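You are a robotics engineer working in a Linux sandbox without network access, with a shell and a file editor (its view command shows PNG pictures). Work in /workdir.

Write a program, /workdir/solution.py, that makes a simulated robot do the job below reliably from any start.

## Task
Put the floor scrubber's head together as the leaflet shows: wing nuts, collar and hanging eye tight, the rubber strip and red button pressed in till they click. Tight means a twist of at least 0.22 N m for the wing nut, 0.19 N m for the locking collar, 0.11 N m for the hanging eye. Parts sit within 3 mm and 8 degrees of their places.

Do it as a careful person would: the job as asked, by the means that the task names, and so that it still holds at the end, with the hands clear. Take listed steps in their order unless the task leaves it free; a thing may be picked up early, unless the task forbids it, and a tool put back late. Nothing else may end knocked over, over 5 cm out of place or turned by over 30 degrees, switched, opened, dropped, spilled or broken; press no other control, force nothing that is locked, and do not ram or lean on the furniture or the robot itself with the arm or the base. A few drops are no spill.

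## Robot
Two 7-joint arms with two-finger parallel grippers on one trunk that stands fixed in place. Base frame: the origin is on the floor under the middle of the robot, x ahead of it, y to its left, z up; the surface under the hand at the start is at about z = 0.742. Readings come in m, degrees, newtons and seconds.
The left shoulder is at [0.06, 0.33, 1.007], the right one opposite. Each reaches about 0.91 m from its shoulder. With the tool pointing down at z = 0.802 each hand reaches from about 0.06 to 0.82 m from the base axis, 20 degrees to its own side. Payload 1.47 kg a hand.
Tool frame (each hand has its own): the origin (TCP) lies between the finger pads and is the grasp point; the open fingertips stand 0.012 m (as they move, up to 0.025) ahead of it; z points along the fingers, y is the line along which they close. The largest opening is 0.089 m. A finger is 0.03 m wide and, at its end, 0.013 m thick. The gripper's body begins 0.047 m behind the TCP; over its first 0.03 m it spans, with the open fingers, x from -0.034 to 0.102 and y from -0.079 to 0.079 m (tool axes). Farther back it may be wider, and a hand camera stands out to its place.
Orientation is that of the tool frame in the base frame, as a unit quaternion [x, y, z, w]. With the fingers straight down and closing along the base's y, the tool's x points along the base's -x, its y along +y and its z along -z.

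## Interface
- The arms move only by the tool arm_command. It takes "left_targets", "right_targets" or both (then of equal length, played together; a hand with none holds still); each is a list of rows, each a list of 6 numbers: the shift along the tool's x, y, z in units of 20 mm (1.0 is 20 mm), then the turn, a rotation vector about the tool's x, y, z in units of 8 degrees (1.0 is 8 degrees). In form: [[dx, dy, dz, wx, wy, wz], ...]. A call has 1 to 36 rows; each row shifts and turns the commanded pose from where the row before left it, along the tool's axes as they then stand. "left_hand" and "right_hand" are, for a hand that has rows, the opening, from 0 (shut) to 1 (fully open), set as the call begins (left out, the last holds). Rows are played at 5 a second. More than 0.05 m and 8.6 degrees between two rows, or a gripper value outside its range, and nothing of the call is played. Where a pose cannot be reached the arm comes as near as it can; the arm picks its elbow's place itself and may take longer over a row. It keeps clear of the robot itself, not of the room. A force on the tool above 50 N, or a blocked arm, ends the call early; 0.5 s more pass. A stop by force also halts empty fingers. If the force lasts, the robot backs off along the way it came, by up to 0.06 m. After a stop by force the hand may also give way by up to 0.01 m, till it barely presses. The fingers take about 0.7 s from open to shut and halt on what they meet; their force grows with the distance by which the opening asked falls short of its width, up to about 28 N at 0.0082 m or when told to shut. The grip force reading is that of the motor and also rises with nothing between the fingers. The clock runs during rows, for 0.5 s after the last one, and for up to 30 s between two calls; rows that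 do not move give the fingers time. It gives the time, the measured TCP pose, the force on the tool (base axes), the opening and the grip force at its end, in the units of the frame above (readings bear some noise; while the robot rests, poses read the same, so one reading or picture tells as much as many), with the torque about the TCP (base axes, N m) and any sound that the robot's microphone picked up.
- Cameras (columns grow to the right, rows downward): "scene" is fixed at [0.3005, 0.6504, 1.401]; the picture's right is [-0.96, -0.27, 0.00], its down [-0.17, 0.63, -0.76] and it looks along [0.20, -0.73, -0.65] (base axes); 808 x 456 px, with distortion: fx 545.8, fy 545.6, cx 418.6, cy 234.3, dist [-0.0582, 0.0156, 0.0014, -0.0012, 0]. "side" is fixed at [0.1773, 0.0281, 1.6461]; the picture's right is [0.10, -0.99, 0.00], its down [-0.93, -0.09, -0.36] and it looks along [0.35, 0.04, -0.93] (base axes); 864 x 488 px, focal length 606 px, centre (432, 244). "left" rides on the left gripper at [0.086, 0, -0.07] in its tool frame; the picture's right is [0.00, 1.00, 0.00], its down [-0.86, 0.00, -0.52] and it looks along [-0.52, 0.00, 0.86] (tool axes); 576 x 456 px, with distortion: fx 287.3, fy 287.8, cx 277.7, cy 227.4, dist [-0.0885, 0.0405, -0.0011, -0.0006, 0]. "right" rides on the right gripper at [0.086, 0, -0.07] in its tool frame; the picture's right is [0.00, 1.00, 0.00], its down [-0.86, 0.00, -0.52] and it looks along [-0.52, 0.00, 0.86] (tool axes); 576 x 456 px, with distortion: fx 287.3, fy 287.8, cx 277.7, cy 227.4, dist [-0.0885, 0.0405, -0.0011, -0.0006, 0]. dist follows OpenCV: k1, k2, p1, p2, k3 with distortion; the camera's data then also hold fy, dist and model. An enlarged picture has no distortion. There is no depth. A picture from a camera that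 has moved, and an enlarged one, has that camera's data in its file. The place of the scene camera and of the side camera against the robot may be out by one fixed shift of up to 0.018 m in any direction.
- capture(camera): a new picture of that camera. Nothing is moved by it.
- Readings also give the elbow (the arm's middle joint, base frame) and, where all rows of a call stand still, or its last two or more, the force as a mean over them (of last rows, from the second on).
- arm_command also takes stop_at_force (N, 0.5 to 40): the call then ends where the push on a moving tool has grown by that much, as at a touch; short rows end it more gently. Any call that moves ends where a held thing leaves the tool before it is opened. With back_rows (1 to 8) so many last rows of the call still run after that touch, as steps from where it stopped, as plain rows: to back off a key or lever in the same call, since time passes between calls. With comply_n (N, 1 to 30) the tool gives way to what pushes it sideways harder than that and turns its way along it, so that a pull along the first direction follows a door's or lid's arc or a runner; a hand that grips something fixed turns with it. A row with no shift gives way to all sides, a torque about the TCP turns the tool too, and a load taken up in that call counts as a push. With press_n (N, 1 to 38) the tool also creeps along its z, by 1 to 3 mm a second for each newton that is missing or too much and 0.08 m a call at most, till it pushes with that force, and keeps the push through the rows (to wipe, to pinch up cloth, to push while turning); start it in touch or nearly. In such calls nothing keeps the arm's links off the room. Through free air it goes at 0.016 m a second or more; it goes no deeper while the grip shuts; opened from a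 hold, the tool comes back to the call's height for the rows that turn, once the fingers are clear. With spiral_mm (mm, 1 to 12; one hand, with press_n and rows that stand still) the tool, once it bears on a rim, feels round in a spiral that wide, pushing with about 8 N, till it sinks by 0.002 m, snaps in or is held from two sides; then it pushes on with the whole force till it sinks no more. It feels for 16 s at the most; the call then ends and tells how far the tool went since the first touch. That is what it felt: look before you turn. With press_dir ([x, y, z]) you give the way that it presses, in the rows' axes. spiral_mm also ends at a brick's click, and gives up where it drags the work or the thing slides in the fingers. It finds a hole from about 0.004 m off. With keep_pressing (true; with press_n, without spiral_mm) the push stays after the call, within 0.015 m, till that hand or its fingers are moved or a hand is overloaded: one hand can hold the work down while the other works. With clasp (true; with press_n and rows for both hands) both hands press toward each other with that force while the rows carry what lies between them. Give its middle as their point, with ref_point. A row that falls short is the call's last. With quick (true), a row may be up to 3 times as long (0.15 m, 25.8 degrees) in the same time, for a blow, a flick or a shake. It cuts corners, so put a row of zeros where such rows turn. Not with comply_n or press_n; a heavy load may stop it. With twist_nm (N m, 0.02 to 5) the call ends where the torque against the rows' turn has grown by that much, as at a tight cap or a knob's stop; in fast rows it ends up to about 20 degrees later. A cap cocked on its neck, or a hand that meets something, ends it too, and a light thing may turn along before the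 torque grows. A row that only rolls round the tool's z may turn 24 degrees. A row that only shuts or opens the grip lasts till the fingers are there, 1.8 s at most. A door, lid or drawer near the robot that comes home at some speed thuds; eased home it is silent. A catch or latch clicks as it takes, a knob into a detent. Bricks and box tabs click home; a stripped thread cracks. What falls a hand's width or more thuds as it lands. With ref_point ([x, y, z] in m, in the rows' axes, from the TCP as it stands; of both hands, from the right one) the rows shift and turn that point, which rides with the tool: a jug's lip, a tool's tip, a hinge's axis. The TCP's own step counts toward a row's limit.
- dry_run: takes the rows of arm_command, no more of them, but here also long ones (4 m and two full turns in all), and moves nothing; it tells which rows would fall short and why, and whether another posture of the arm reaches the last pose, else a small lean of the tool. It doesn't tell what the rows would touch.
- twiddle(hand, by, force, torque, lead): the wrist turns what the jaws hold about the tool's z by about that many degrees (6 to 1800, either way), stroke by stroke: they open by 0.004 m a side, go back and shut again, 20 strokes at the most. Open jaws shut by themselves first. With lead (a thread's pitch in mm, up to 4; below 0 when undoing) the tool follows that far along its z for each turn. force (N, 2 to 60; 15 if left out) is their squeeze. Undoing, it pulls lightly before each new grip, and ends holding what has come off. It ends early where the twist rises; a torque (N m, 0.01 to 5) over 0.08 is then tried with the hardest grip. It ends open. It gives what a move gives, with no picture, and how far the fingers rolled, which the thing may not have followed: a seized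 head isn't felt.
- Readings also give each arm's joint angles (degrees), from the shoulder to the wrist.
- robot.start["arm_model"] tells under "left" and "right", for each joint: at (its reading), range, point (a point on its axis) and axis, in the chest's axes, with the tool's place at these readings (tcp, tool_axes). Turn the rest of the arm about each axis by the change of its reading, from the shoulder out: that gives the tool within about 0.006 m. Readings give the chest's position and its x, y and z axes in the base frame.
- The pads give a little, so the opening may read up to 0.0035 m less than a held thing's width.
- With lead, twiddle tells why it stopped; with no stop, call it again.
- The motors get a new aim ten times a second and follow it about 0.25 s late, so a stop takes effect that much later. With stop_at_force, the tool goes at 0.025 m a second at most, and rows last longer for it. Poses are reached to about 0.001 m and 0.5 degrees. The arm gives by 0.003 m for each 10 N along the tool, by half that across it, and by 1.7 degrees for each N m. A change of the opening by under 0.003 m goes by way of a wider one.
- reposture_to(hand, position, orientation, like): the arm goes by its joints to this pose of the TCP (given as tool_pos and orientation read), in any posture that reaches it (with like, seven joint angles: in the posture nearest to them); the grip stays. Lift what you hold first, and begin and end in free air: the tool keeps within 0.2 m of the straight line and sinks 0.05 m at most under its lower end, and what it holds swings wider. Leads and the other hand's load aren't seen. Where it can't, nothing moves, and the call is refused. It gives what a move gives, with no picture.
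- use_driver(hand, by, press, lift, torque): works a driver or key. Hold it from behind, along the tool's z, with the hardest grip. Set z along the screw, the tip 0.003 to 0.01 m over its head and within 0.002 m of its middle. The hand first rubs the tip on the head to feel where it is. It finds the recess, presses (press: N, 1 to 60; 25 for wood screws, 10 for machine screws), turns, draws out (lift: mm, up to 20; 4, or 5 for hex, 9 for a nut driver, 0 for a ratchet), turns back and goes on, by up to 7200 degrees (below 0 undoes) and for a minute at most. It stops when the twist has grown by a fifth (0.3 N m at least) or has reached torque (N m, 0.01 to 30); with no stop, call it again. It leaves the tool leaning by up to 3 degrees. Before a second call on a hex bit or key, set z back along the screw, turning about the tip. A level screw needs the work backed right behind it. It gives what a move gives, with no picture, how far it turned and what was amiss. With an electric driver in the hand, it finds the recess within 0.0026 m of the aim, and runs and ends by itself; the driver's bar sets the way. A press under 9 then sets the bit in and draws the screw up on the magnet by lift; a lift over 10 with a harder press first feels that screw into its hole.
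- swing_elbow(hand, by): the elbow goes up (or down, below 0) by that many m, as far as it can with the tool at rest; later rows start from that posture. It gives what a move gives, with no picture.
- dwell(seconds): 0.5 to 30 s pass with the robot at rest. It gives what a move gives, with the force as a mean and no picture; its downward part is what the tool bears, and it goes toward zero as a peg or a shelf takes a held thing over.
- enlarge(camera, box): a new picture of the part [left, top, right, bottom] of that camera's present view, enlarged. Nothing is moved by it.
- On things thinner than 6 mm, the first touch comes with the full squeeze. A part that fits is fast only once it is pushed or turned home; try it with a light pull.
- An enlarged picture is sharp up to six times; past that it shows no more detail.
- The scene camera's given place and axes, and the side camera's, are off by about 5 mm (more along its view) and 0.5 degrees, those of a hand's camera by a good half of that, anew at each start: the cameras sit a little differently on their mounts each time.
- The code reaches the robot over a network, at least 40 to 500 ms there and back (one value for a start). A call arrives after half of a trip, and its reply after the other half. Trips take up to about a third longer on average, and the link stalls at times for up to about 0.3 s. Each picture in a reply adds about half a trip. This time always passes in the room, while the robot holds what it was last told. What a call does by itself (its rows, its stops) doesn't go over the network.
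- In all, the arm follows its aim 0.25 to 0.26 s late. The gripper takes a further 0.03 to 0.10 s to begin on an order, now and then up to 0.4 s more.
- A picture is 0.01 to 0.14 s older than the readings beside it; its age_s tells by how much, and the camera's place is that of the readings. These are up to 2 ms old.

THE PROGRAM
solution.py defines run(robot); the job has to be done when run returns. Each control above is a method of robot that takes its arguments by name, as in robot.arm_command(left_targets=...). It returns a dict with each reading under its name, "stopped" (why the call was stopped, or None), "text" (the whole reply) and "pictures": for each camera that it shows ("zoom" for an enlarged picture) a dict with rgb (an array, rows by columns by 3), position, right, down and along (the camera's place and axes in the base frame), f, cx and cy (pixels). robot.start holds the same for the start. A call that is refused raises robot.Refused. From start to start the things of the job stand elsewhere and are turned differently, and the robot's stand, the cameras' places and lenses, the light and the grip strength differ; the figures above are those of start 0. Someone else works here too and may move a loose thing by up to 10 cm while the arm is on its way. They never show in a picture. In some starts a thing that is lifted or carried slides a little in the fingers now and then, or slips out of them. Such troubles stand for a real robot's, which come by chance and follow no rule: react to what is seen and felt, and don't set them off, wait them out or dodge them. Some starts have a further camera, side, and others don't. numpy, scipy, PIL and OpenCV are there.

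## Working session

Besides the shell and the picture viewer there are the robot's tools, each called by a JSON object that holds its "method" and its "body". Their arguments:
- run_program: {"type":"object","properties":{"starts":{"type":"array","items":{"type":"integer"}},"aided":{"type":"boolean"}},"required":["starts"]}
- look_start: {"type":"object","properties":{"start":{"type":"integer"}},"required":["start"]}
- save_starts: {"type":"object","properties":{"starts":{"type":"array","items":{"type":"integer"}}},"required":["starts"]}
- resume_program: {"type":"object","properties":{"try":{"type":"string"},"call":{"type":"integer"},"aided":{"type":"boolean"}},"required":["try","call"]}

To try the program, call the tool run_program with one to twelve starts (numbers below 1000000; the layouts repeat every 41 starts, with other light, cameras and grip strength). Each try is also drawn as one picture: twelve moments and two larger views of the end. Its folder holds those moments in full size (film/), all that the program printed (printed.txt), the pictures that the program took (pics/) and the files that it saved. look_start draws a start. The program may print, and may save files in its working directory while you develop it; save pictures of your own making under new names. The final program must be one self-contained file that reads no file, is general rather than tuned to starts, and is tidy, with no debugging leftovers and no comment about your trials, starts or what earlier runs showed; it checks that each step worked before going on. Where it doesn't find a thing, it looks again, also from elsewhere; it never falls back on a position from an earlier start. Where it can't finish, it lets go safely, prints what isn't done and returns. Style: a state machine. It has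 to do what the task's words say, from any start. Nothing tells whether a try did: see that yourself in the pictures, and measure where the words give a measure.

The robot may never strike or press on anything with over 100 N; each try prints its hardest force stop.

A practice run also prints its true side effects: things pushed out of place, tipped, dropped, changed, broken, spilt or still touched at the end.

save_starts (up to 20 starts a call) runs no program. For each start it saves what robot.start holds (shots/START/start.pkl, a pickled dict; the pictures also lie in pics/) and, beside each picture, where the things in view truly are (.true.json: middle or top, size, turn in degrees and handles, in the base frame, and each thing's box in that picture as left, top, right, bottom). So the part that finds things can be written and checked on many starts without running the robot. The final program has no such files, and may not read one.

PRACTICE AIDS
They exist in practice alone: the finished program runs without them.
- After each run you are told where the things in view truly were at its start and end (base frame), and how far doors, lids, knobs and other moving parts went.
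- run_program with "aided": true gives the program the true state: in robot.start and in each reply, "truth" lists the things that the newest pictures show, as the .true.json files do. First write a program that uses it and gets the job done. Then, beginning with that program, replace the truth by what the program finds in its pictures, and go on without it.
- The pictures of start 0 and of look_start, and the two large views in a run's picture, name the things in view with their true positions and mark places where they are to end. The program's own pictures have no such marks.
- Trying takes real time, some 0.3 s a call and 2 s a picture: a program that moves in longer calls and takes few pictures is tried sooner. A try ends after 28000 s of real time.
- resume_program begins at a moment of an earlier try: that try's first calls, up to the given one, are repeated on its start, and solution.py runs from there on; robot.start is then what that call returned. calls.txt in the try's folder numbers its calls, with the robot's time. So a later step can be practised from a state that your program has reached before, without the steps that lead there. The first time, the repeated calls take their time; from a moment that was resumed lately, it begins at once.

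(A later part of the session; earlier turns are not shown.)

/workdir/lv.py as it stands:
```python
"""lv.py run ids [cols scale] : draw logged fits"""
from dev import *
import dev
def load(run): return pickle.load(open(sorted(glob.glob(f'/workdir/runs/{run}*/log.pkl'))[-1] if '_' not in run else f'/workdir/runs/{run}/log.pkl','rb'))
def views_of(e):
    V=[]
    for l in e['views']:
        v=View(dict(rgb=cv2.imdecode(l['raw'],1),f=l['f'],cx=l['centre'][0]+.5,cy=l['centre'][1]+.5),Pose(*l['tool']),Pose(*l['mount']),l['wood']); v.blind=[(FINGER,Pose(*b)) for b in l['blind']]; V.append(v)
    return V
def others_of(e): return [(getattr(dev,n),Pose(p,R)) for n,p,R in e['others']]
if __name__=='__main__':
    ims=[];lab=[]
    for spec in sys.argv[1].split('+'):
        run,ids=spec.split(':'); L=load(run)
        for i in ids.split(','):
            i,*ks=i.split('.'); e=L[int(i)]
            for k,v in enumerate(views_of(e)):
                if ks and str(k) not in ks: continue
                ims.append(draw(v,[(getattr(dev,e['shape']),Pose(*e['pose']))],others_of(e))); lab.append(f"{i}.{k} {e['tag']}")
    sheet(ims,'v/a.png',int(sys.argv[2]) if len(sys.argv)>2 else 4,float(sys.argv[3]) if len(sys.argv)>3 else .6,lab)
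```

View /workdir/v/a.png

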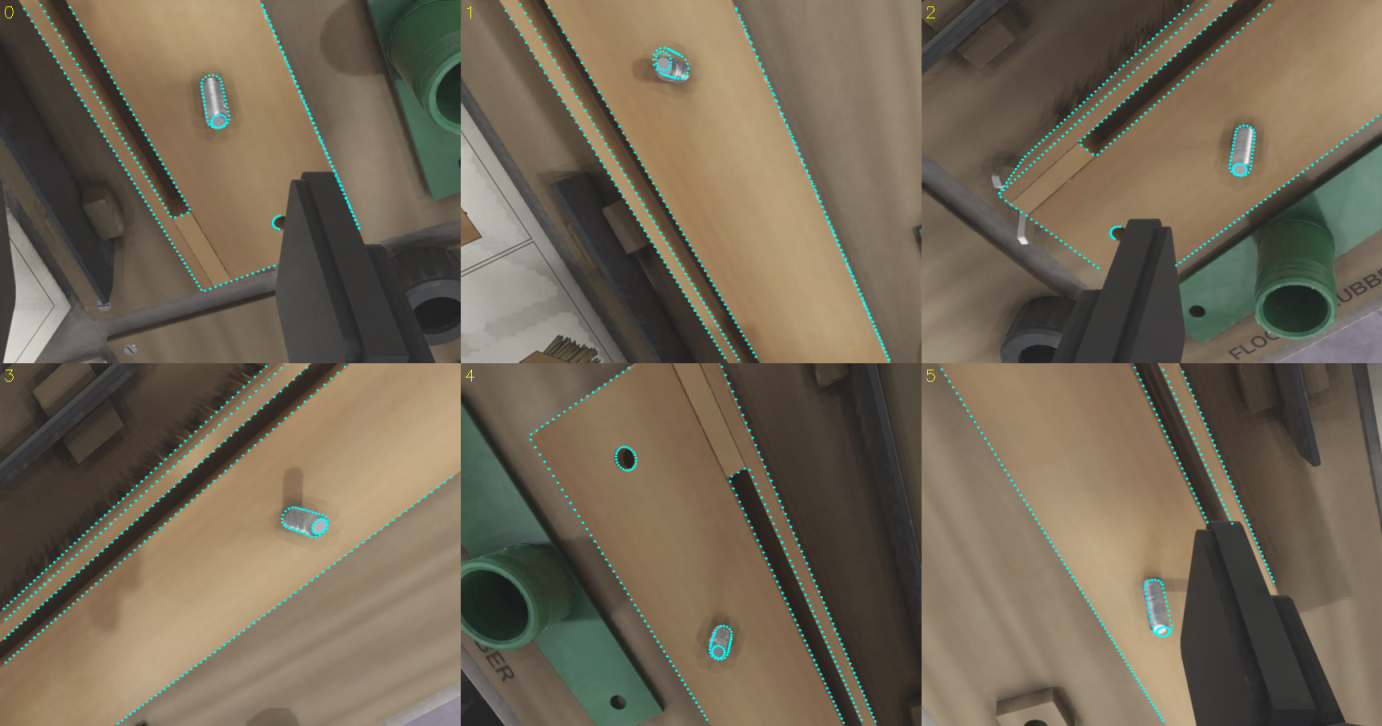

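```bash
cd /workdir; awk '/c96\] CARRY/,/c231\] SCREW/' runs/028_start21/printed.txt | grep -v " j \[\|feel\|BLOCK\|collet\|collar\|button\|strip\|STRIP\|eye" | cut -c1-150; awk '/c326\] PLAN/,/c360\] SCREW/' runs/028_start21/printed.txt | grep -v "dry\|BLOCK" | cut -c1-150 | head -8; grep -A12 "c210\] LOOK" runs/028_start26/printed.txt | grep -v " j \[" | cut -c1-150;grep "wing nut \[" runs/028_start26/printed.txt | cut -c1-150; python lv.py 028_start21:20,22,24+028_start26:28,32 5 .5
```

```text
[220s real 276 sim 126 c96] CARRY wing nut
      !! left arm_command stopped in row 8 (left hand): the held thing left the tool; the commanded pose is now the measured one []
wing nut, carry: the part slipped out of the fingers
[222s real 278 sim 128 c97] RECOVER wing nut
[225s real 279 sim 129 c99] SURVEY wing nut
[259s real 323 sim 159 c124] SORT wing nut
      wing nut [678.73 381.1  745.54] yaw 140.2 tilt 0.0 err[-0.27 -0.9   1.29] tt0
      wing nut [661.49 -47.24 745.19] yaw 76.5 tilt 0.0 err[-0.51 -0.24  0.94] tt0
[259s real 362 sim 159 c124] CHOOSE wing nut
[259s real 362 sim 159 c124] LOOK wing nut
      reposture_to right [ -8.7  11.3 -13.5] [-19.2  11.   -1.6]
      part #20 q0.01 [699.94 362.48 744.39] yaw 76.3 tilt 15.6 err[-36.53 -84.35  -0.22] tt0
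wing nut, look: it is not where it was seen
[305s real 392 sim 185 c130] RECOVER wing nut
[311s real 397 sim 190 c132] SURVEY wing nut
[350s real 438 sim 220 c160] SORT wing nut
      wing nut [557.05 331.56 751.83] yaw 135.5 tilt 105.5 err[-171.36 -110.74   -4.78] tt0
      wing nut [661.82 -47.17 743.41] yaw 76.9 tilt 0.0 err[-0.18 -0.17 -0.84] tt0
[350s real 470 sim 220 c160] CHOOSE wing nut
[350s real 470 sim 220 c160] LOOK wing nut
      part #22 q0.24 [563.   341.15 753.73] yaw 47.9 tilt 108.4 err[-165.71 -114.63   -3.35] tt0
wing nut, look: it is not where it was seen
[395s real 489 sim 236 c165] RECOVER wing nut
[400s real 491 sim 238 c167] SURVEY wing nut
      reposture_to left [ -8.   11.1 -14.4] [-20.3  10.8  -0.5]
[440s real 529 sim 265 c198] SORT wing nut
      wing nut [734.19 446.08 747.85] yaw 143.2 tilt 0.0 err[-0.81 -2.92  3.6 ] tt0
      wing nut [661.14 -47.91 744.56] yaw 76.1 tilt 0.0 err[-0.86 -0.91  0.31] tt0
[440s real 569 sim 265 c198] CHOOSE wing nut
[440s real 569 sim 265 c198] LOOK wing nut
      reposture_to right [ -5.1  11.2 -17.8] [-19.6  10.7  -1.4]
      part #24 q0.68 [735.16 449.17 744.06] yaw 143.4 tilt 0.0 err[ 0.16  0.17 -0.19] tt0
[487s real 589 sim 284 c204] PLAN wing nut
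[487s real 591 sim 284 c207] PICK wing nut
      left cost 2.1 w33.8 point in tool [ 5.    0.   16.43] lean 8 picklean 8 spin 44 (0, 0) side 0
      grip w 33.9 ff 27.7
      hand #25 q0.58 d[-0.04 -0.05 -0.02] r[ 0.2  -0.13  0.29] err[-0.25  0.35 -0.6 ] tt0
[502s real 599 sim 292 c214] CARRY wing nut
      hand #27 q0.63 d[-0.07 -0.03 -0.03] r[ 0.13  0.65 -0.14] err[ 0.12  0.11 -0.46] tt0
[508s real 606 sim 298 c219] INSERT wing nut
[518s real 610 sim 302 c223] CHECK wing nut
      seated #30 q0.63 [-0.18 -0.14 10.76] yaw 90.3 tilt 0.2 err[ 0.21 -0.24 -0.49] tt0
[526s real 621 sim 309 c231] SCREW wing nut
[714s real 859 sim 536 c326] PLAN wing nut
[714s real 867 sim 536 c335] PICK wing nut
      right cost 7.6 w2.8 point in tool [ 9.    0.   19.97] lean 8 picklean 8 spin 52 (180, 0) side 0
      feel 3 free off [-0.1  -0.16 -0.2 ] F [ 0.3  0.2 -0.7] 
      feel 2.5 free off [-0.5   0.54  0.4 ] F [0.5 0.5 0.1] 
      grip w 2.7 ff 25.4
      hand #37 q0.54 d[-0.21  0.02 -0.13] r[-0.18 -0.44  0.19] err[-0.41 -0.51 -1.07] tt0
[730s real 876 sim 544 c342] CARRY wing nut
[440s real 574 sim 277 c210] LOOK wing nut
      part #28 q0.09 [617.93 284.69 751.99] yaw -48.8 tilt 105.5 err[-20.15  25.51  -4.62] tt0
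wing nut, look: it is not where it was seen
[452s real 584 sim 284 c214] RECOVER wing nut
[457s real 585 sim 286 c216] SURVEY wing nut
[491s real 623 sim 312 c245] SORT wing nut
      STRIP #29 q0.31 moved [-1.03  0.54] 0.05
      wing nut [631.91 251.6  744.63] yaw 143.0 tilt 0.0 err[ 0.91 -1.4   0.38] tt0
      wing nut [ 616.29 -105.04  747.84] yaw 118.3 tilt 0.0 err[-0.71 -0.04  3.59] tt0
      collet [482.59  68.27 746.82] yaw -0.8 tilt 0.0 err[ 0.59 -0.73  2.17] tt0
      locking collar [535.91 311.23 741.27] yaw 3.2 tilt 0.0 err[-1.09  2.23 -2.73] tt0
      wing nut [600.6  256.27 743.3 ] yaw 151.0 tilt 0.0 err[-0.4  -1.73 -0.95] tt0
      wing nut [ 617.22 -104.7   742.79] yaw 118.1 tilt 0.0 err[ 0.22  0.3  -1.46] tt0
      wing nut [600.62 256.05 744.92] yaw 151.1 tilt 0.0 err[-0.38 -1.95  0.67] tt0
      wing nut [ 617.29 -105.61  744.07] yaw 118.5 tilt 0.0 err[ 0.29 -0.61 -0.18] tt0
      wing nut [598.   258.45 748.06] yaw 150.7 tilt 0.0 err[-3.    0.45  3.81] tt0
      wing nut [ 617.61 -104.93  744.09] yaw 118.7 tilt 0.0 err[ 0.61  0.07 -0.16] tt0
      wing nut [631.91 251.6  744.63] yaw 143.0 tilt 0.0 err[ 0.91 -1.4   0.38] tt0
      wing nut [ 616.29 -105.04  747.84] yaw 118.3 tilt 0.0 err[-0.71 -0.04  3.59] tt0
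```

View /workdir/v/a.png

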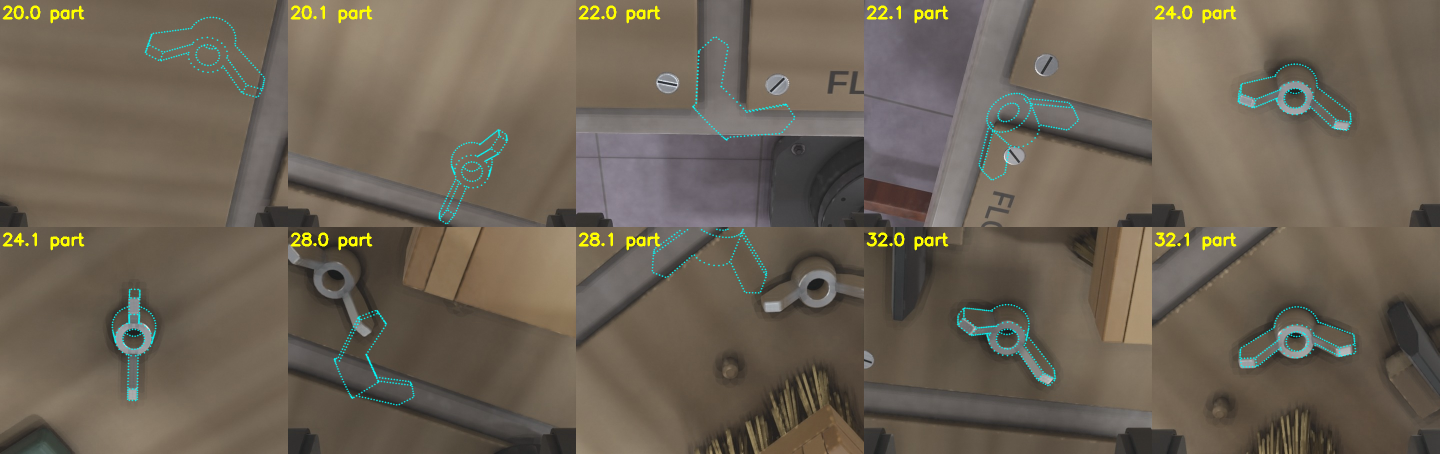

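```bash
cd /workdir && wc -l src/*.py && cat src/p10_geometry.py src/p40_arm.py
```

```text
   90 src/p10_geometry.py
  200 src/p20_shapes.py
  200 src/p30_vision.py
  136 src/p35_search.py
  268 src/p40_arm.py
  168 src/p50_parts.py
  127 src/p55_sight.py
  219 src/p60_plan.py
  503 src/p70_job.py
 1911 total
import copy
import functools
import heapq
import itertools
from collections import namedtuple
from enum import Enum

import cv2
import numpy as np
from numpy.lib.stride_tricks import sliding_window_view
from scipy.optimize import least_squares
from scipy.spatial.transform import Rotation

MM = 1e-3
X, Y, Z = np.eye(3)


# ---------------------------------------------------------------- geometry

def unit(v):
    v = np.asarray(v, float)
    return v / (np.linalg.norm(v, axis=-1, keepdims=True) + 1e-12)


def turn(axis, degrees):
    return cv2.Rodrigues(unit(axis) * np.radians(degrees))[0]


def heading(v):
    return float(np.degrees(np.arctan2(v[1], v[0])))


def angle(a, b):
    return float(np.degrees(np.arccos(np.clip(unit(a) @ unit(b), -1, 1))))


def wrap(degrees, period=360.0):
    return (degrees + period / 2) % period - period / 2


def swing(a, b):
    """The shortest rotation that takes the unit vector a to the unit vector b."""
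    K = np.outer(b, a) - np.outer(a, b)
    return np.eye(3) + K + K @ K / max(1 + a @ b, 1e-9)


class Pose:
    """A rigid frame: `a @ b` chains two frames, `a(points)` maps points out of the frame."""

    def __init__(self, p=(0, 0, 0), R=None):
        self.p = np.array(p, float)
        self.R = np.eye(3) if R is None else np.array(R, float)

    def __matmul__(self, other):
        return Pose(self(other.p), self.R @ other.R)

    def __call__(self, points):
        return np.asarray(points, float) @ self.R.T + self.p

    @property
    def inv(self):
        return Pose(-self.R.T @ self.p, self.R.T)

    @property
    def axis(self):
        return self.R[:, 2]

    def shifted(self, v):
        return Pose(self.p + v, self.R)

    def turned(self, R, about=None):
        about = self.p if about is None else about
        return Pose(about + R @ (self.p - about), R @ self.R)

    def spun(self, degrees):
        """Turned about its own z axis."""
        return Pose(self.p, self.R @ turn(Z, degrees))

    def nudged(self, step):
        """Shifted by step[:3] and turned by the rotation vector step[3:], both in the outer axes."""
        return Pose(self.p + step[:3], Rotation.from_rotvec(step[3:]).as_matrix() @ self.R)

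    def gap(self, other):
        """Distance in m and angle in degrees to another frame."""
        return (float(np.linalg.norm(other.p - self.p)),
                float(np.degrees(Rotation.from_matrix(self.R.T @ other.R).magnitude())))

    def towards(self, other, share):
        spin = Rotation.from_matrix(other.R @ self.R.T).as_rotvec()
        return self.nudged(share * np.r_[other.p - self.p, spin])


# ---------------------------------------------------------------- arms

FULL_OPENING, LOOKING_OPENING = 0.089, 0.05
DOWNWARD = np.diag([-1.0, 1.0, -1.0])
STILL = [0.0] * 6
WRIST_BACK, WRIST_ASIDE, ARM_LENGTH = 0.247, 0.076, 0.638
SPIN_LIMIT, LEAN_LIMIT = 148, 58

Load = namedtuple('Load', 'shape pose width')


class Setback(Exception):
    """Something did not go as planned; `lost` tells that things may no longer be where they were seen."""

    def __init__(self, reason, lost=False):
        super().__init__(reason)
        self.lost = lost


def rows_between(start, goal, step, twist=8.0):
    """Rows of arm_command that lead straight from one frame to another."""
    distance, degrees = start.gap(goal)
    count = max(1, int(np.ceil(max(distance / step, degrees / twist) - 1e-6)))
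    spin = Rotation.from_matrix(start.R.T @ goal.R).as_rotvec(degrees=True) / count / 8
    return [np.r_[start.towards(goal, i / count).R.T @ (goal.p - start.p) / count / 0.02, spin].tolist()
            for i in range(count)]


class Arm:
    """One arm with its gripper and hand camera.

    Its `spin` is the tool's turn about its own axis, 0 with the camera on the side away from the shoulder.
    The last joint cannot pass a spin of 180 degrees.
    """

    def __init__(self, robot, side, readings):
        self.robot, self.side, self.readings = robot, side, readings
        self.sign = 1 if side == 'left' else -1
        chest = Pose(readings['chest position'], np.transpose(readings['chest axes']))
        self.shoulder = chest(readings['arm_model'][side]['point'][0])
        self.aim = self.pose
        self.lens = readings['pictures'][side]
        axes = np.transpose([self.lens['right'], self.lens['down'], self.lens['along']])
        self.mount = self.pose.inv @ Pose(self.lens['position'], Rotation.from_matrix(axes).as_matrix())
        self.wood = np.array([0.14, 0.19])
        self.load, self.unreached = None, []
        self.clicked = self.squeezing = False

    def read(self, name):
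        return np.array(self.readings[f'{self.side}_{name}'], float)

    @property
    def pose(self):
        return Pose(self.read('tool_pos'), Rotation.from_quat(self.read('orientation')).as_matrix())

    @property
    def width(self):
        return float(self.read('gripper_width'))

    @property
    def drift(self):
        """How far the upper arm has twisted out of its best posture, in degrees."""
        return abs(self.read('joint angles')[2])

    # ---- what the arm can reach

    def outward(self, point):
        return unit((point - self.shoulder) * [1, 1, 0])

    def leaning(self, point, degrees):
        """The tool's axis when it leans outward, which lengthens the reach."""
        return unit(self.outward(point) * np.tan(np.radians(degrees)) - Z)

    def frame(self, point, spin, axis=-Z):
        return Pose(point, swing(-Z, axis) @ turn(Z, heading(point - self.shoulder) + spin + 180) @ DOWNWARD)

    def spin(self, tool):
        return wrap(heading(swing(tool.axis, -Z) @ tool.R[:, 0]) - heading(tool.p - self.shoulder))

    def wrist(self, tool):
        """The way from the shoulder to the wrist."""
        return tool.p - WRIST_BACK * tool.axis - WRIST_ASIDE * swing(-Z, tool.axis) @ self.outward(tool.p) - self.shoulder

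    def strain(self, tool, lift=0.0, slack=0.0):
        """How awkward the frame is for the arm, also when lifted; infinite if it is out of reach."""
        if -tool.axis[2] < np.cos(np.radians(LEAN_LIMIT + slack * 1500)):
            return np.inf
        wrist, spin = self.wrist(tool), abs(self.spin(tool))
        stretch = max(np.linalg.norm(wrist), np.linalg.norm(wrist + lift * Z))
        if stretch > ARM_LENGTH + slack or spin > SPIN_LIMIT + slack * 1500:
            return np.inf
        misses = sum(np.all(np.less(tool.gap(frame), (0.05, 25))) for frame in self.unreached)
        return 3 * (1 + tool.axis[2]) + max(0, spin - 100) / 25 + max(0, stretch - 0.6) * 60 + 5 * misses

    def drawn_in(self, tool):
        """The frame, shifted towards the shoulder until the arm is long enough for it."""
        while np.linalg.norm(self.wrist(tool)) > ARM_LENGTH:
            tool = tool.shifted(-0.005 * self.outward(tool.p))
        return tool

    def route(self, *goals):
        """Frames that lead through the goals without winding the last joint up."""
        start, frames = self.aim, []
        joint = self.sign * self.read('joint angles')[6]
        first = joint + wrap(self.spin(start) - joint)
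        for goal in goals:
            last = self.spin(goal)
            count = int(max(abs(last - first), angle(start.axis, goal.axis)) // 45) + 1
            frames += [self.frame(start.p + (goal.p - start.p) * s, first + (last - first) * s,
                                  unit(start.axis + (goal.axis - start.axis) * s))
                       for s in np.arange(1, count) / count] + [goal]
            start, first = goal, last
        return frames

    def can_follow(self, *goals):
        frames = self.route(*goals)
        rows = [row for a, b in zip((self.aim, *frames), frames) for row in rows_between(a, b, 1.0, 90)]
        return 'fall short' not in self.robot.dry_run(**{f'{self.side}_targets': rows})['text']

    # ---- moving

    def call(self, control, **arguments):
        reply = getattr(self.robot, control)(**arguments)
        self.readings.update(reply)
        sounds = ''.join(line for line in reply['text'].split('\n') if 'heard' in line)
        self.clicked |= 'snap' in sounds or 'click' in sounds
        return reply

    def play(self, rows, opening=None, **options):
        """Plays rows, in as many calls as it takes; gives the reason why they were stopped, or None."""
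        if opening is not None:
            options[f'{self.side}_hand'] = float(np.clip(opening / FULL_OPENING, 0, 1))
            self.squeezing = opening == 0
        for first in range(0, len(rows), 36):
            stopped = self.call('arm_command', **{f'{self.side}_targets': rows[first:first + 36]}, **options)['stopped']
            if stopped:
                return stopped
        return None

    def move(self, *goals, step=0.035, twist=8.0, rest=1, opening=None, **options):
        """Goes straight through the given frames of the tool, by at most `step` m and `twist` degrees a row."""
        rows = [row for a, b in zip((self.aim, *goals), goals) for row in rows_between(a, b, step, twist)]
        stopped = self.play(rows + [STILL] * rest, opening, **options)
        arrived = not stopped and not options and 'out of reach' not in self.readings['text']
        self.aim = goals[-1].towards(self.pose, 0.3) if arrived else self.pose
        return stopped

    def go(self, *goals, **options):
        """Moves through free air."""
        stopped = self.move(*goals, **options)
        self.mind_load()
        distance, degrees = self.pose.gap(goals[-1])
        if stopped:
            raise Setback(f'the {self.side} hand was {stopped}', lost=True)
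        if distance > 5 * MM or degrees > 4:
            self.unreached.append(goals[-1])
            raise Setback(f'the {self.side} hand fell short')

    def straighten(self):
        """Brings the elbow back over the line from the shoulder to the hand."""
        tool = self.pose
        like = [-self.sign * heading(tool.p - self.shoulder), 10, 0, 100, 0, 70, self.sign * self.spin(tool)]
        try:
            self.call('reposture_to', hand=self.side, position=tool.p.tolist(),
                      orientation=Rotation.from_matrix(tool.R).as_quat().tolist(), like=np.round(like, 1).tolist())
        except self.robot.Refused:
            self.call('swing_elbow', hand=self.side, by=0.2)
        self.aim = self.pose

    def feel(self, goal, force, step=1 * MM):
        """Goes slowly until it touches something; tells whether it did."""
        stopped = self.move(goal, step=step, stop_at_force=force)
        self.mind_load()
        return bool(stopped)

    def mind_load(self):
        if self.load and self.width < 1.5 * MM:
            self.load = None
            raise Setback('the part slipped out of the fingers', lost=True)
        if self.load and abs(self.width - self.load.width) > 4 * MM:
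            self.load = self.load._replace(width=self.width)
            raise Setback('the part turned between the fingers', lost=True)

    def grip(self, opening):
        self.play([STILL], opening)
        return self.width

    def roll(self, degrees, pitch, rate, **options):
        """Rolls about the tool's axis, advancing by `pitch` for each full turn."""
        count = max(1, int(np.ceil(abs(degrees) / rate)))
        row = [0, 0, pitch * degrees / 360 / count / 0.02, 0, 0, degrees / count / 8]
        stopped = self.play([row] * count + [STILL], **options)
        self.aim = self.pose
        return stopped

    def turn_back(self, lift, goal, opening):
        """Opens, rises to one frame, rolls half a turn back and comes down to the other."""
        rows = (rows_between(self.aim, lift, 0.01) + [STILL] + [[0, 0, 0, 0, 0, -22.5 / 8]] * 8
                + rows_between(lift.spun(-180), goal, 0.01) + [STILL])
        stopped = self.play(rows, opening)
        self.aim = self.pose if stopped else goal.towards(self.pose, 0.3)
        if stopped or self.pose.gap(goal)[0] > 4 * MM:
            raise Setback('the hand could not turn back')

    def twist(self, readings):
        """The mean torque with which the work resists a clockwise turn."""
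        moments = [self.read('moment')]
        for _ in range(readings - 1):
            self.play([STILL])
            moments.append(self.read('moment'))
        return float(np.mean(moments, axis=0)[2])

    def dots(self, opening=None):
        """Points all over the hand and its load, in the tool's frame."""
        hand = hand_dots(round(self.width if opening is None or self.load else opening, 3))
        return np.r_[hand, self.load.pose(self.load.shape.dots)] if self.load else hand

    # ---- looking

    def enlarge(self, ray, share):
        """That share of the hand camera's picture, around a direction given as x / z and y / z."""
        size = np.array(self.lens['rgb'].shape[1::-1])
        half = size / 2 * np.clip(share, 1 / 6, 1)
        bend = 1 + self.lens['dist'][0] * min(ray @ ray, 2) + self.lens['dist'][1] * min(ray @ ray, 2) ** 2
        middle = np.clip(ray * bend * self.lens['f'] + [self.lens['cx'], self.lens['cy']], half, size - half)
        box = np.r_[middle - half, middle + half].round(2).tolist()
        return self.call('enlarge', camera=self.side, box=box)['pictures']['zoom']

    def view(self, picture):
        view = View(picture, self.pose, self.mount, self.wood)
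        view.blind = [(FINGER, view.tool @ finger) for finger in fingers(self.width)]
        return view

    def look(self, point, size):
        """An enlarged view that shows `size` m around a point."""
        q = (self.pose @ self.mount).inv(point)
        depth = max(q[2], 0.03)
        return self.view(self.enlarge(q[:2] / depth, size * self.lens['f'] / depth / len(self.lens['rgb'])))

    def look_over(self, shape, pose, margin):
        """As many enlarged views along a shape as show all of it well."""
        count = int(shape.radius / 0.05) + 1
        return [self.look(pose(shape.centre + shape.radius * ((2 * k + 1) / count - 1) * X), 2 * shape.radius / count + margin)
                for k in range(count)]

    def scan(self, points, zoom):
        """One view of all the points, pieced together from enlarged pictures and evened out in brightness."""
        q = (self.pose @ self.mount).inv(points)
        rays = q[:, :2] / np.maximum(q[:, 2:], 0.03)
        rays = rays[np.all((rays > [-0.98, -0.8]) & (rays < [1.04, 0.35]), axis=1)]
        tile = 0.97 * np.array(self.lens['rgb'].shape[1::-1]) / self.lens['f'] / zoom
        counts = np.maximum(np.round(np.ptp(rays, axis=0) / tile + 0.3), 1)
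        low = np.maximum((rays.min(0) + rays.max(0) - counts * tile) / 2, [-1.0, -0.82])
        places = np.floor((rays - low) / tile)
        f = zoom * self.lens['f']
        whole = np.zeros((*np.round(counts * tile * f).astype(int)[::-1], 3), np.float32)
        for place in np.unique(places[np.all((places >= 0) & (places < counts), axis=1)], axis=0):
            part = self.enlarge(low + (place + 0.5) * tile, 1 / zoom)
            k = f / part['f']
            onto = np.c_[k * np.eye(2), -k * (np.array([part['cx'], part['cy']]) - 0.5) - low * f - 0.5]
            piece, cover = (cv2.warpAffine(image.astype(np.float32), onto, whole.shape[1::-1])
                            for image in (part['rgb'], np.ones(part['rgb'].shape[:2])))
            shared = (cover > 0.999) & whole.any(2)
            gain = whole[shared].sum(0) / piece[shared].sum(0) if shared.sum() > 300 else 1
            whole[cover > 0.999] = piece[cover > 0.999] * gain
        return self.view({'rgb': whole.clip(0, 255).astype(np.uint8), 'f': f, 'cx': -low[0] * f, 'cy': -low[1] * f})
```

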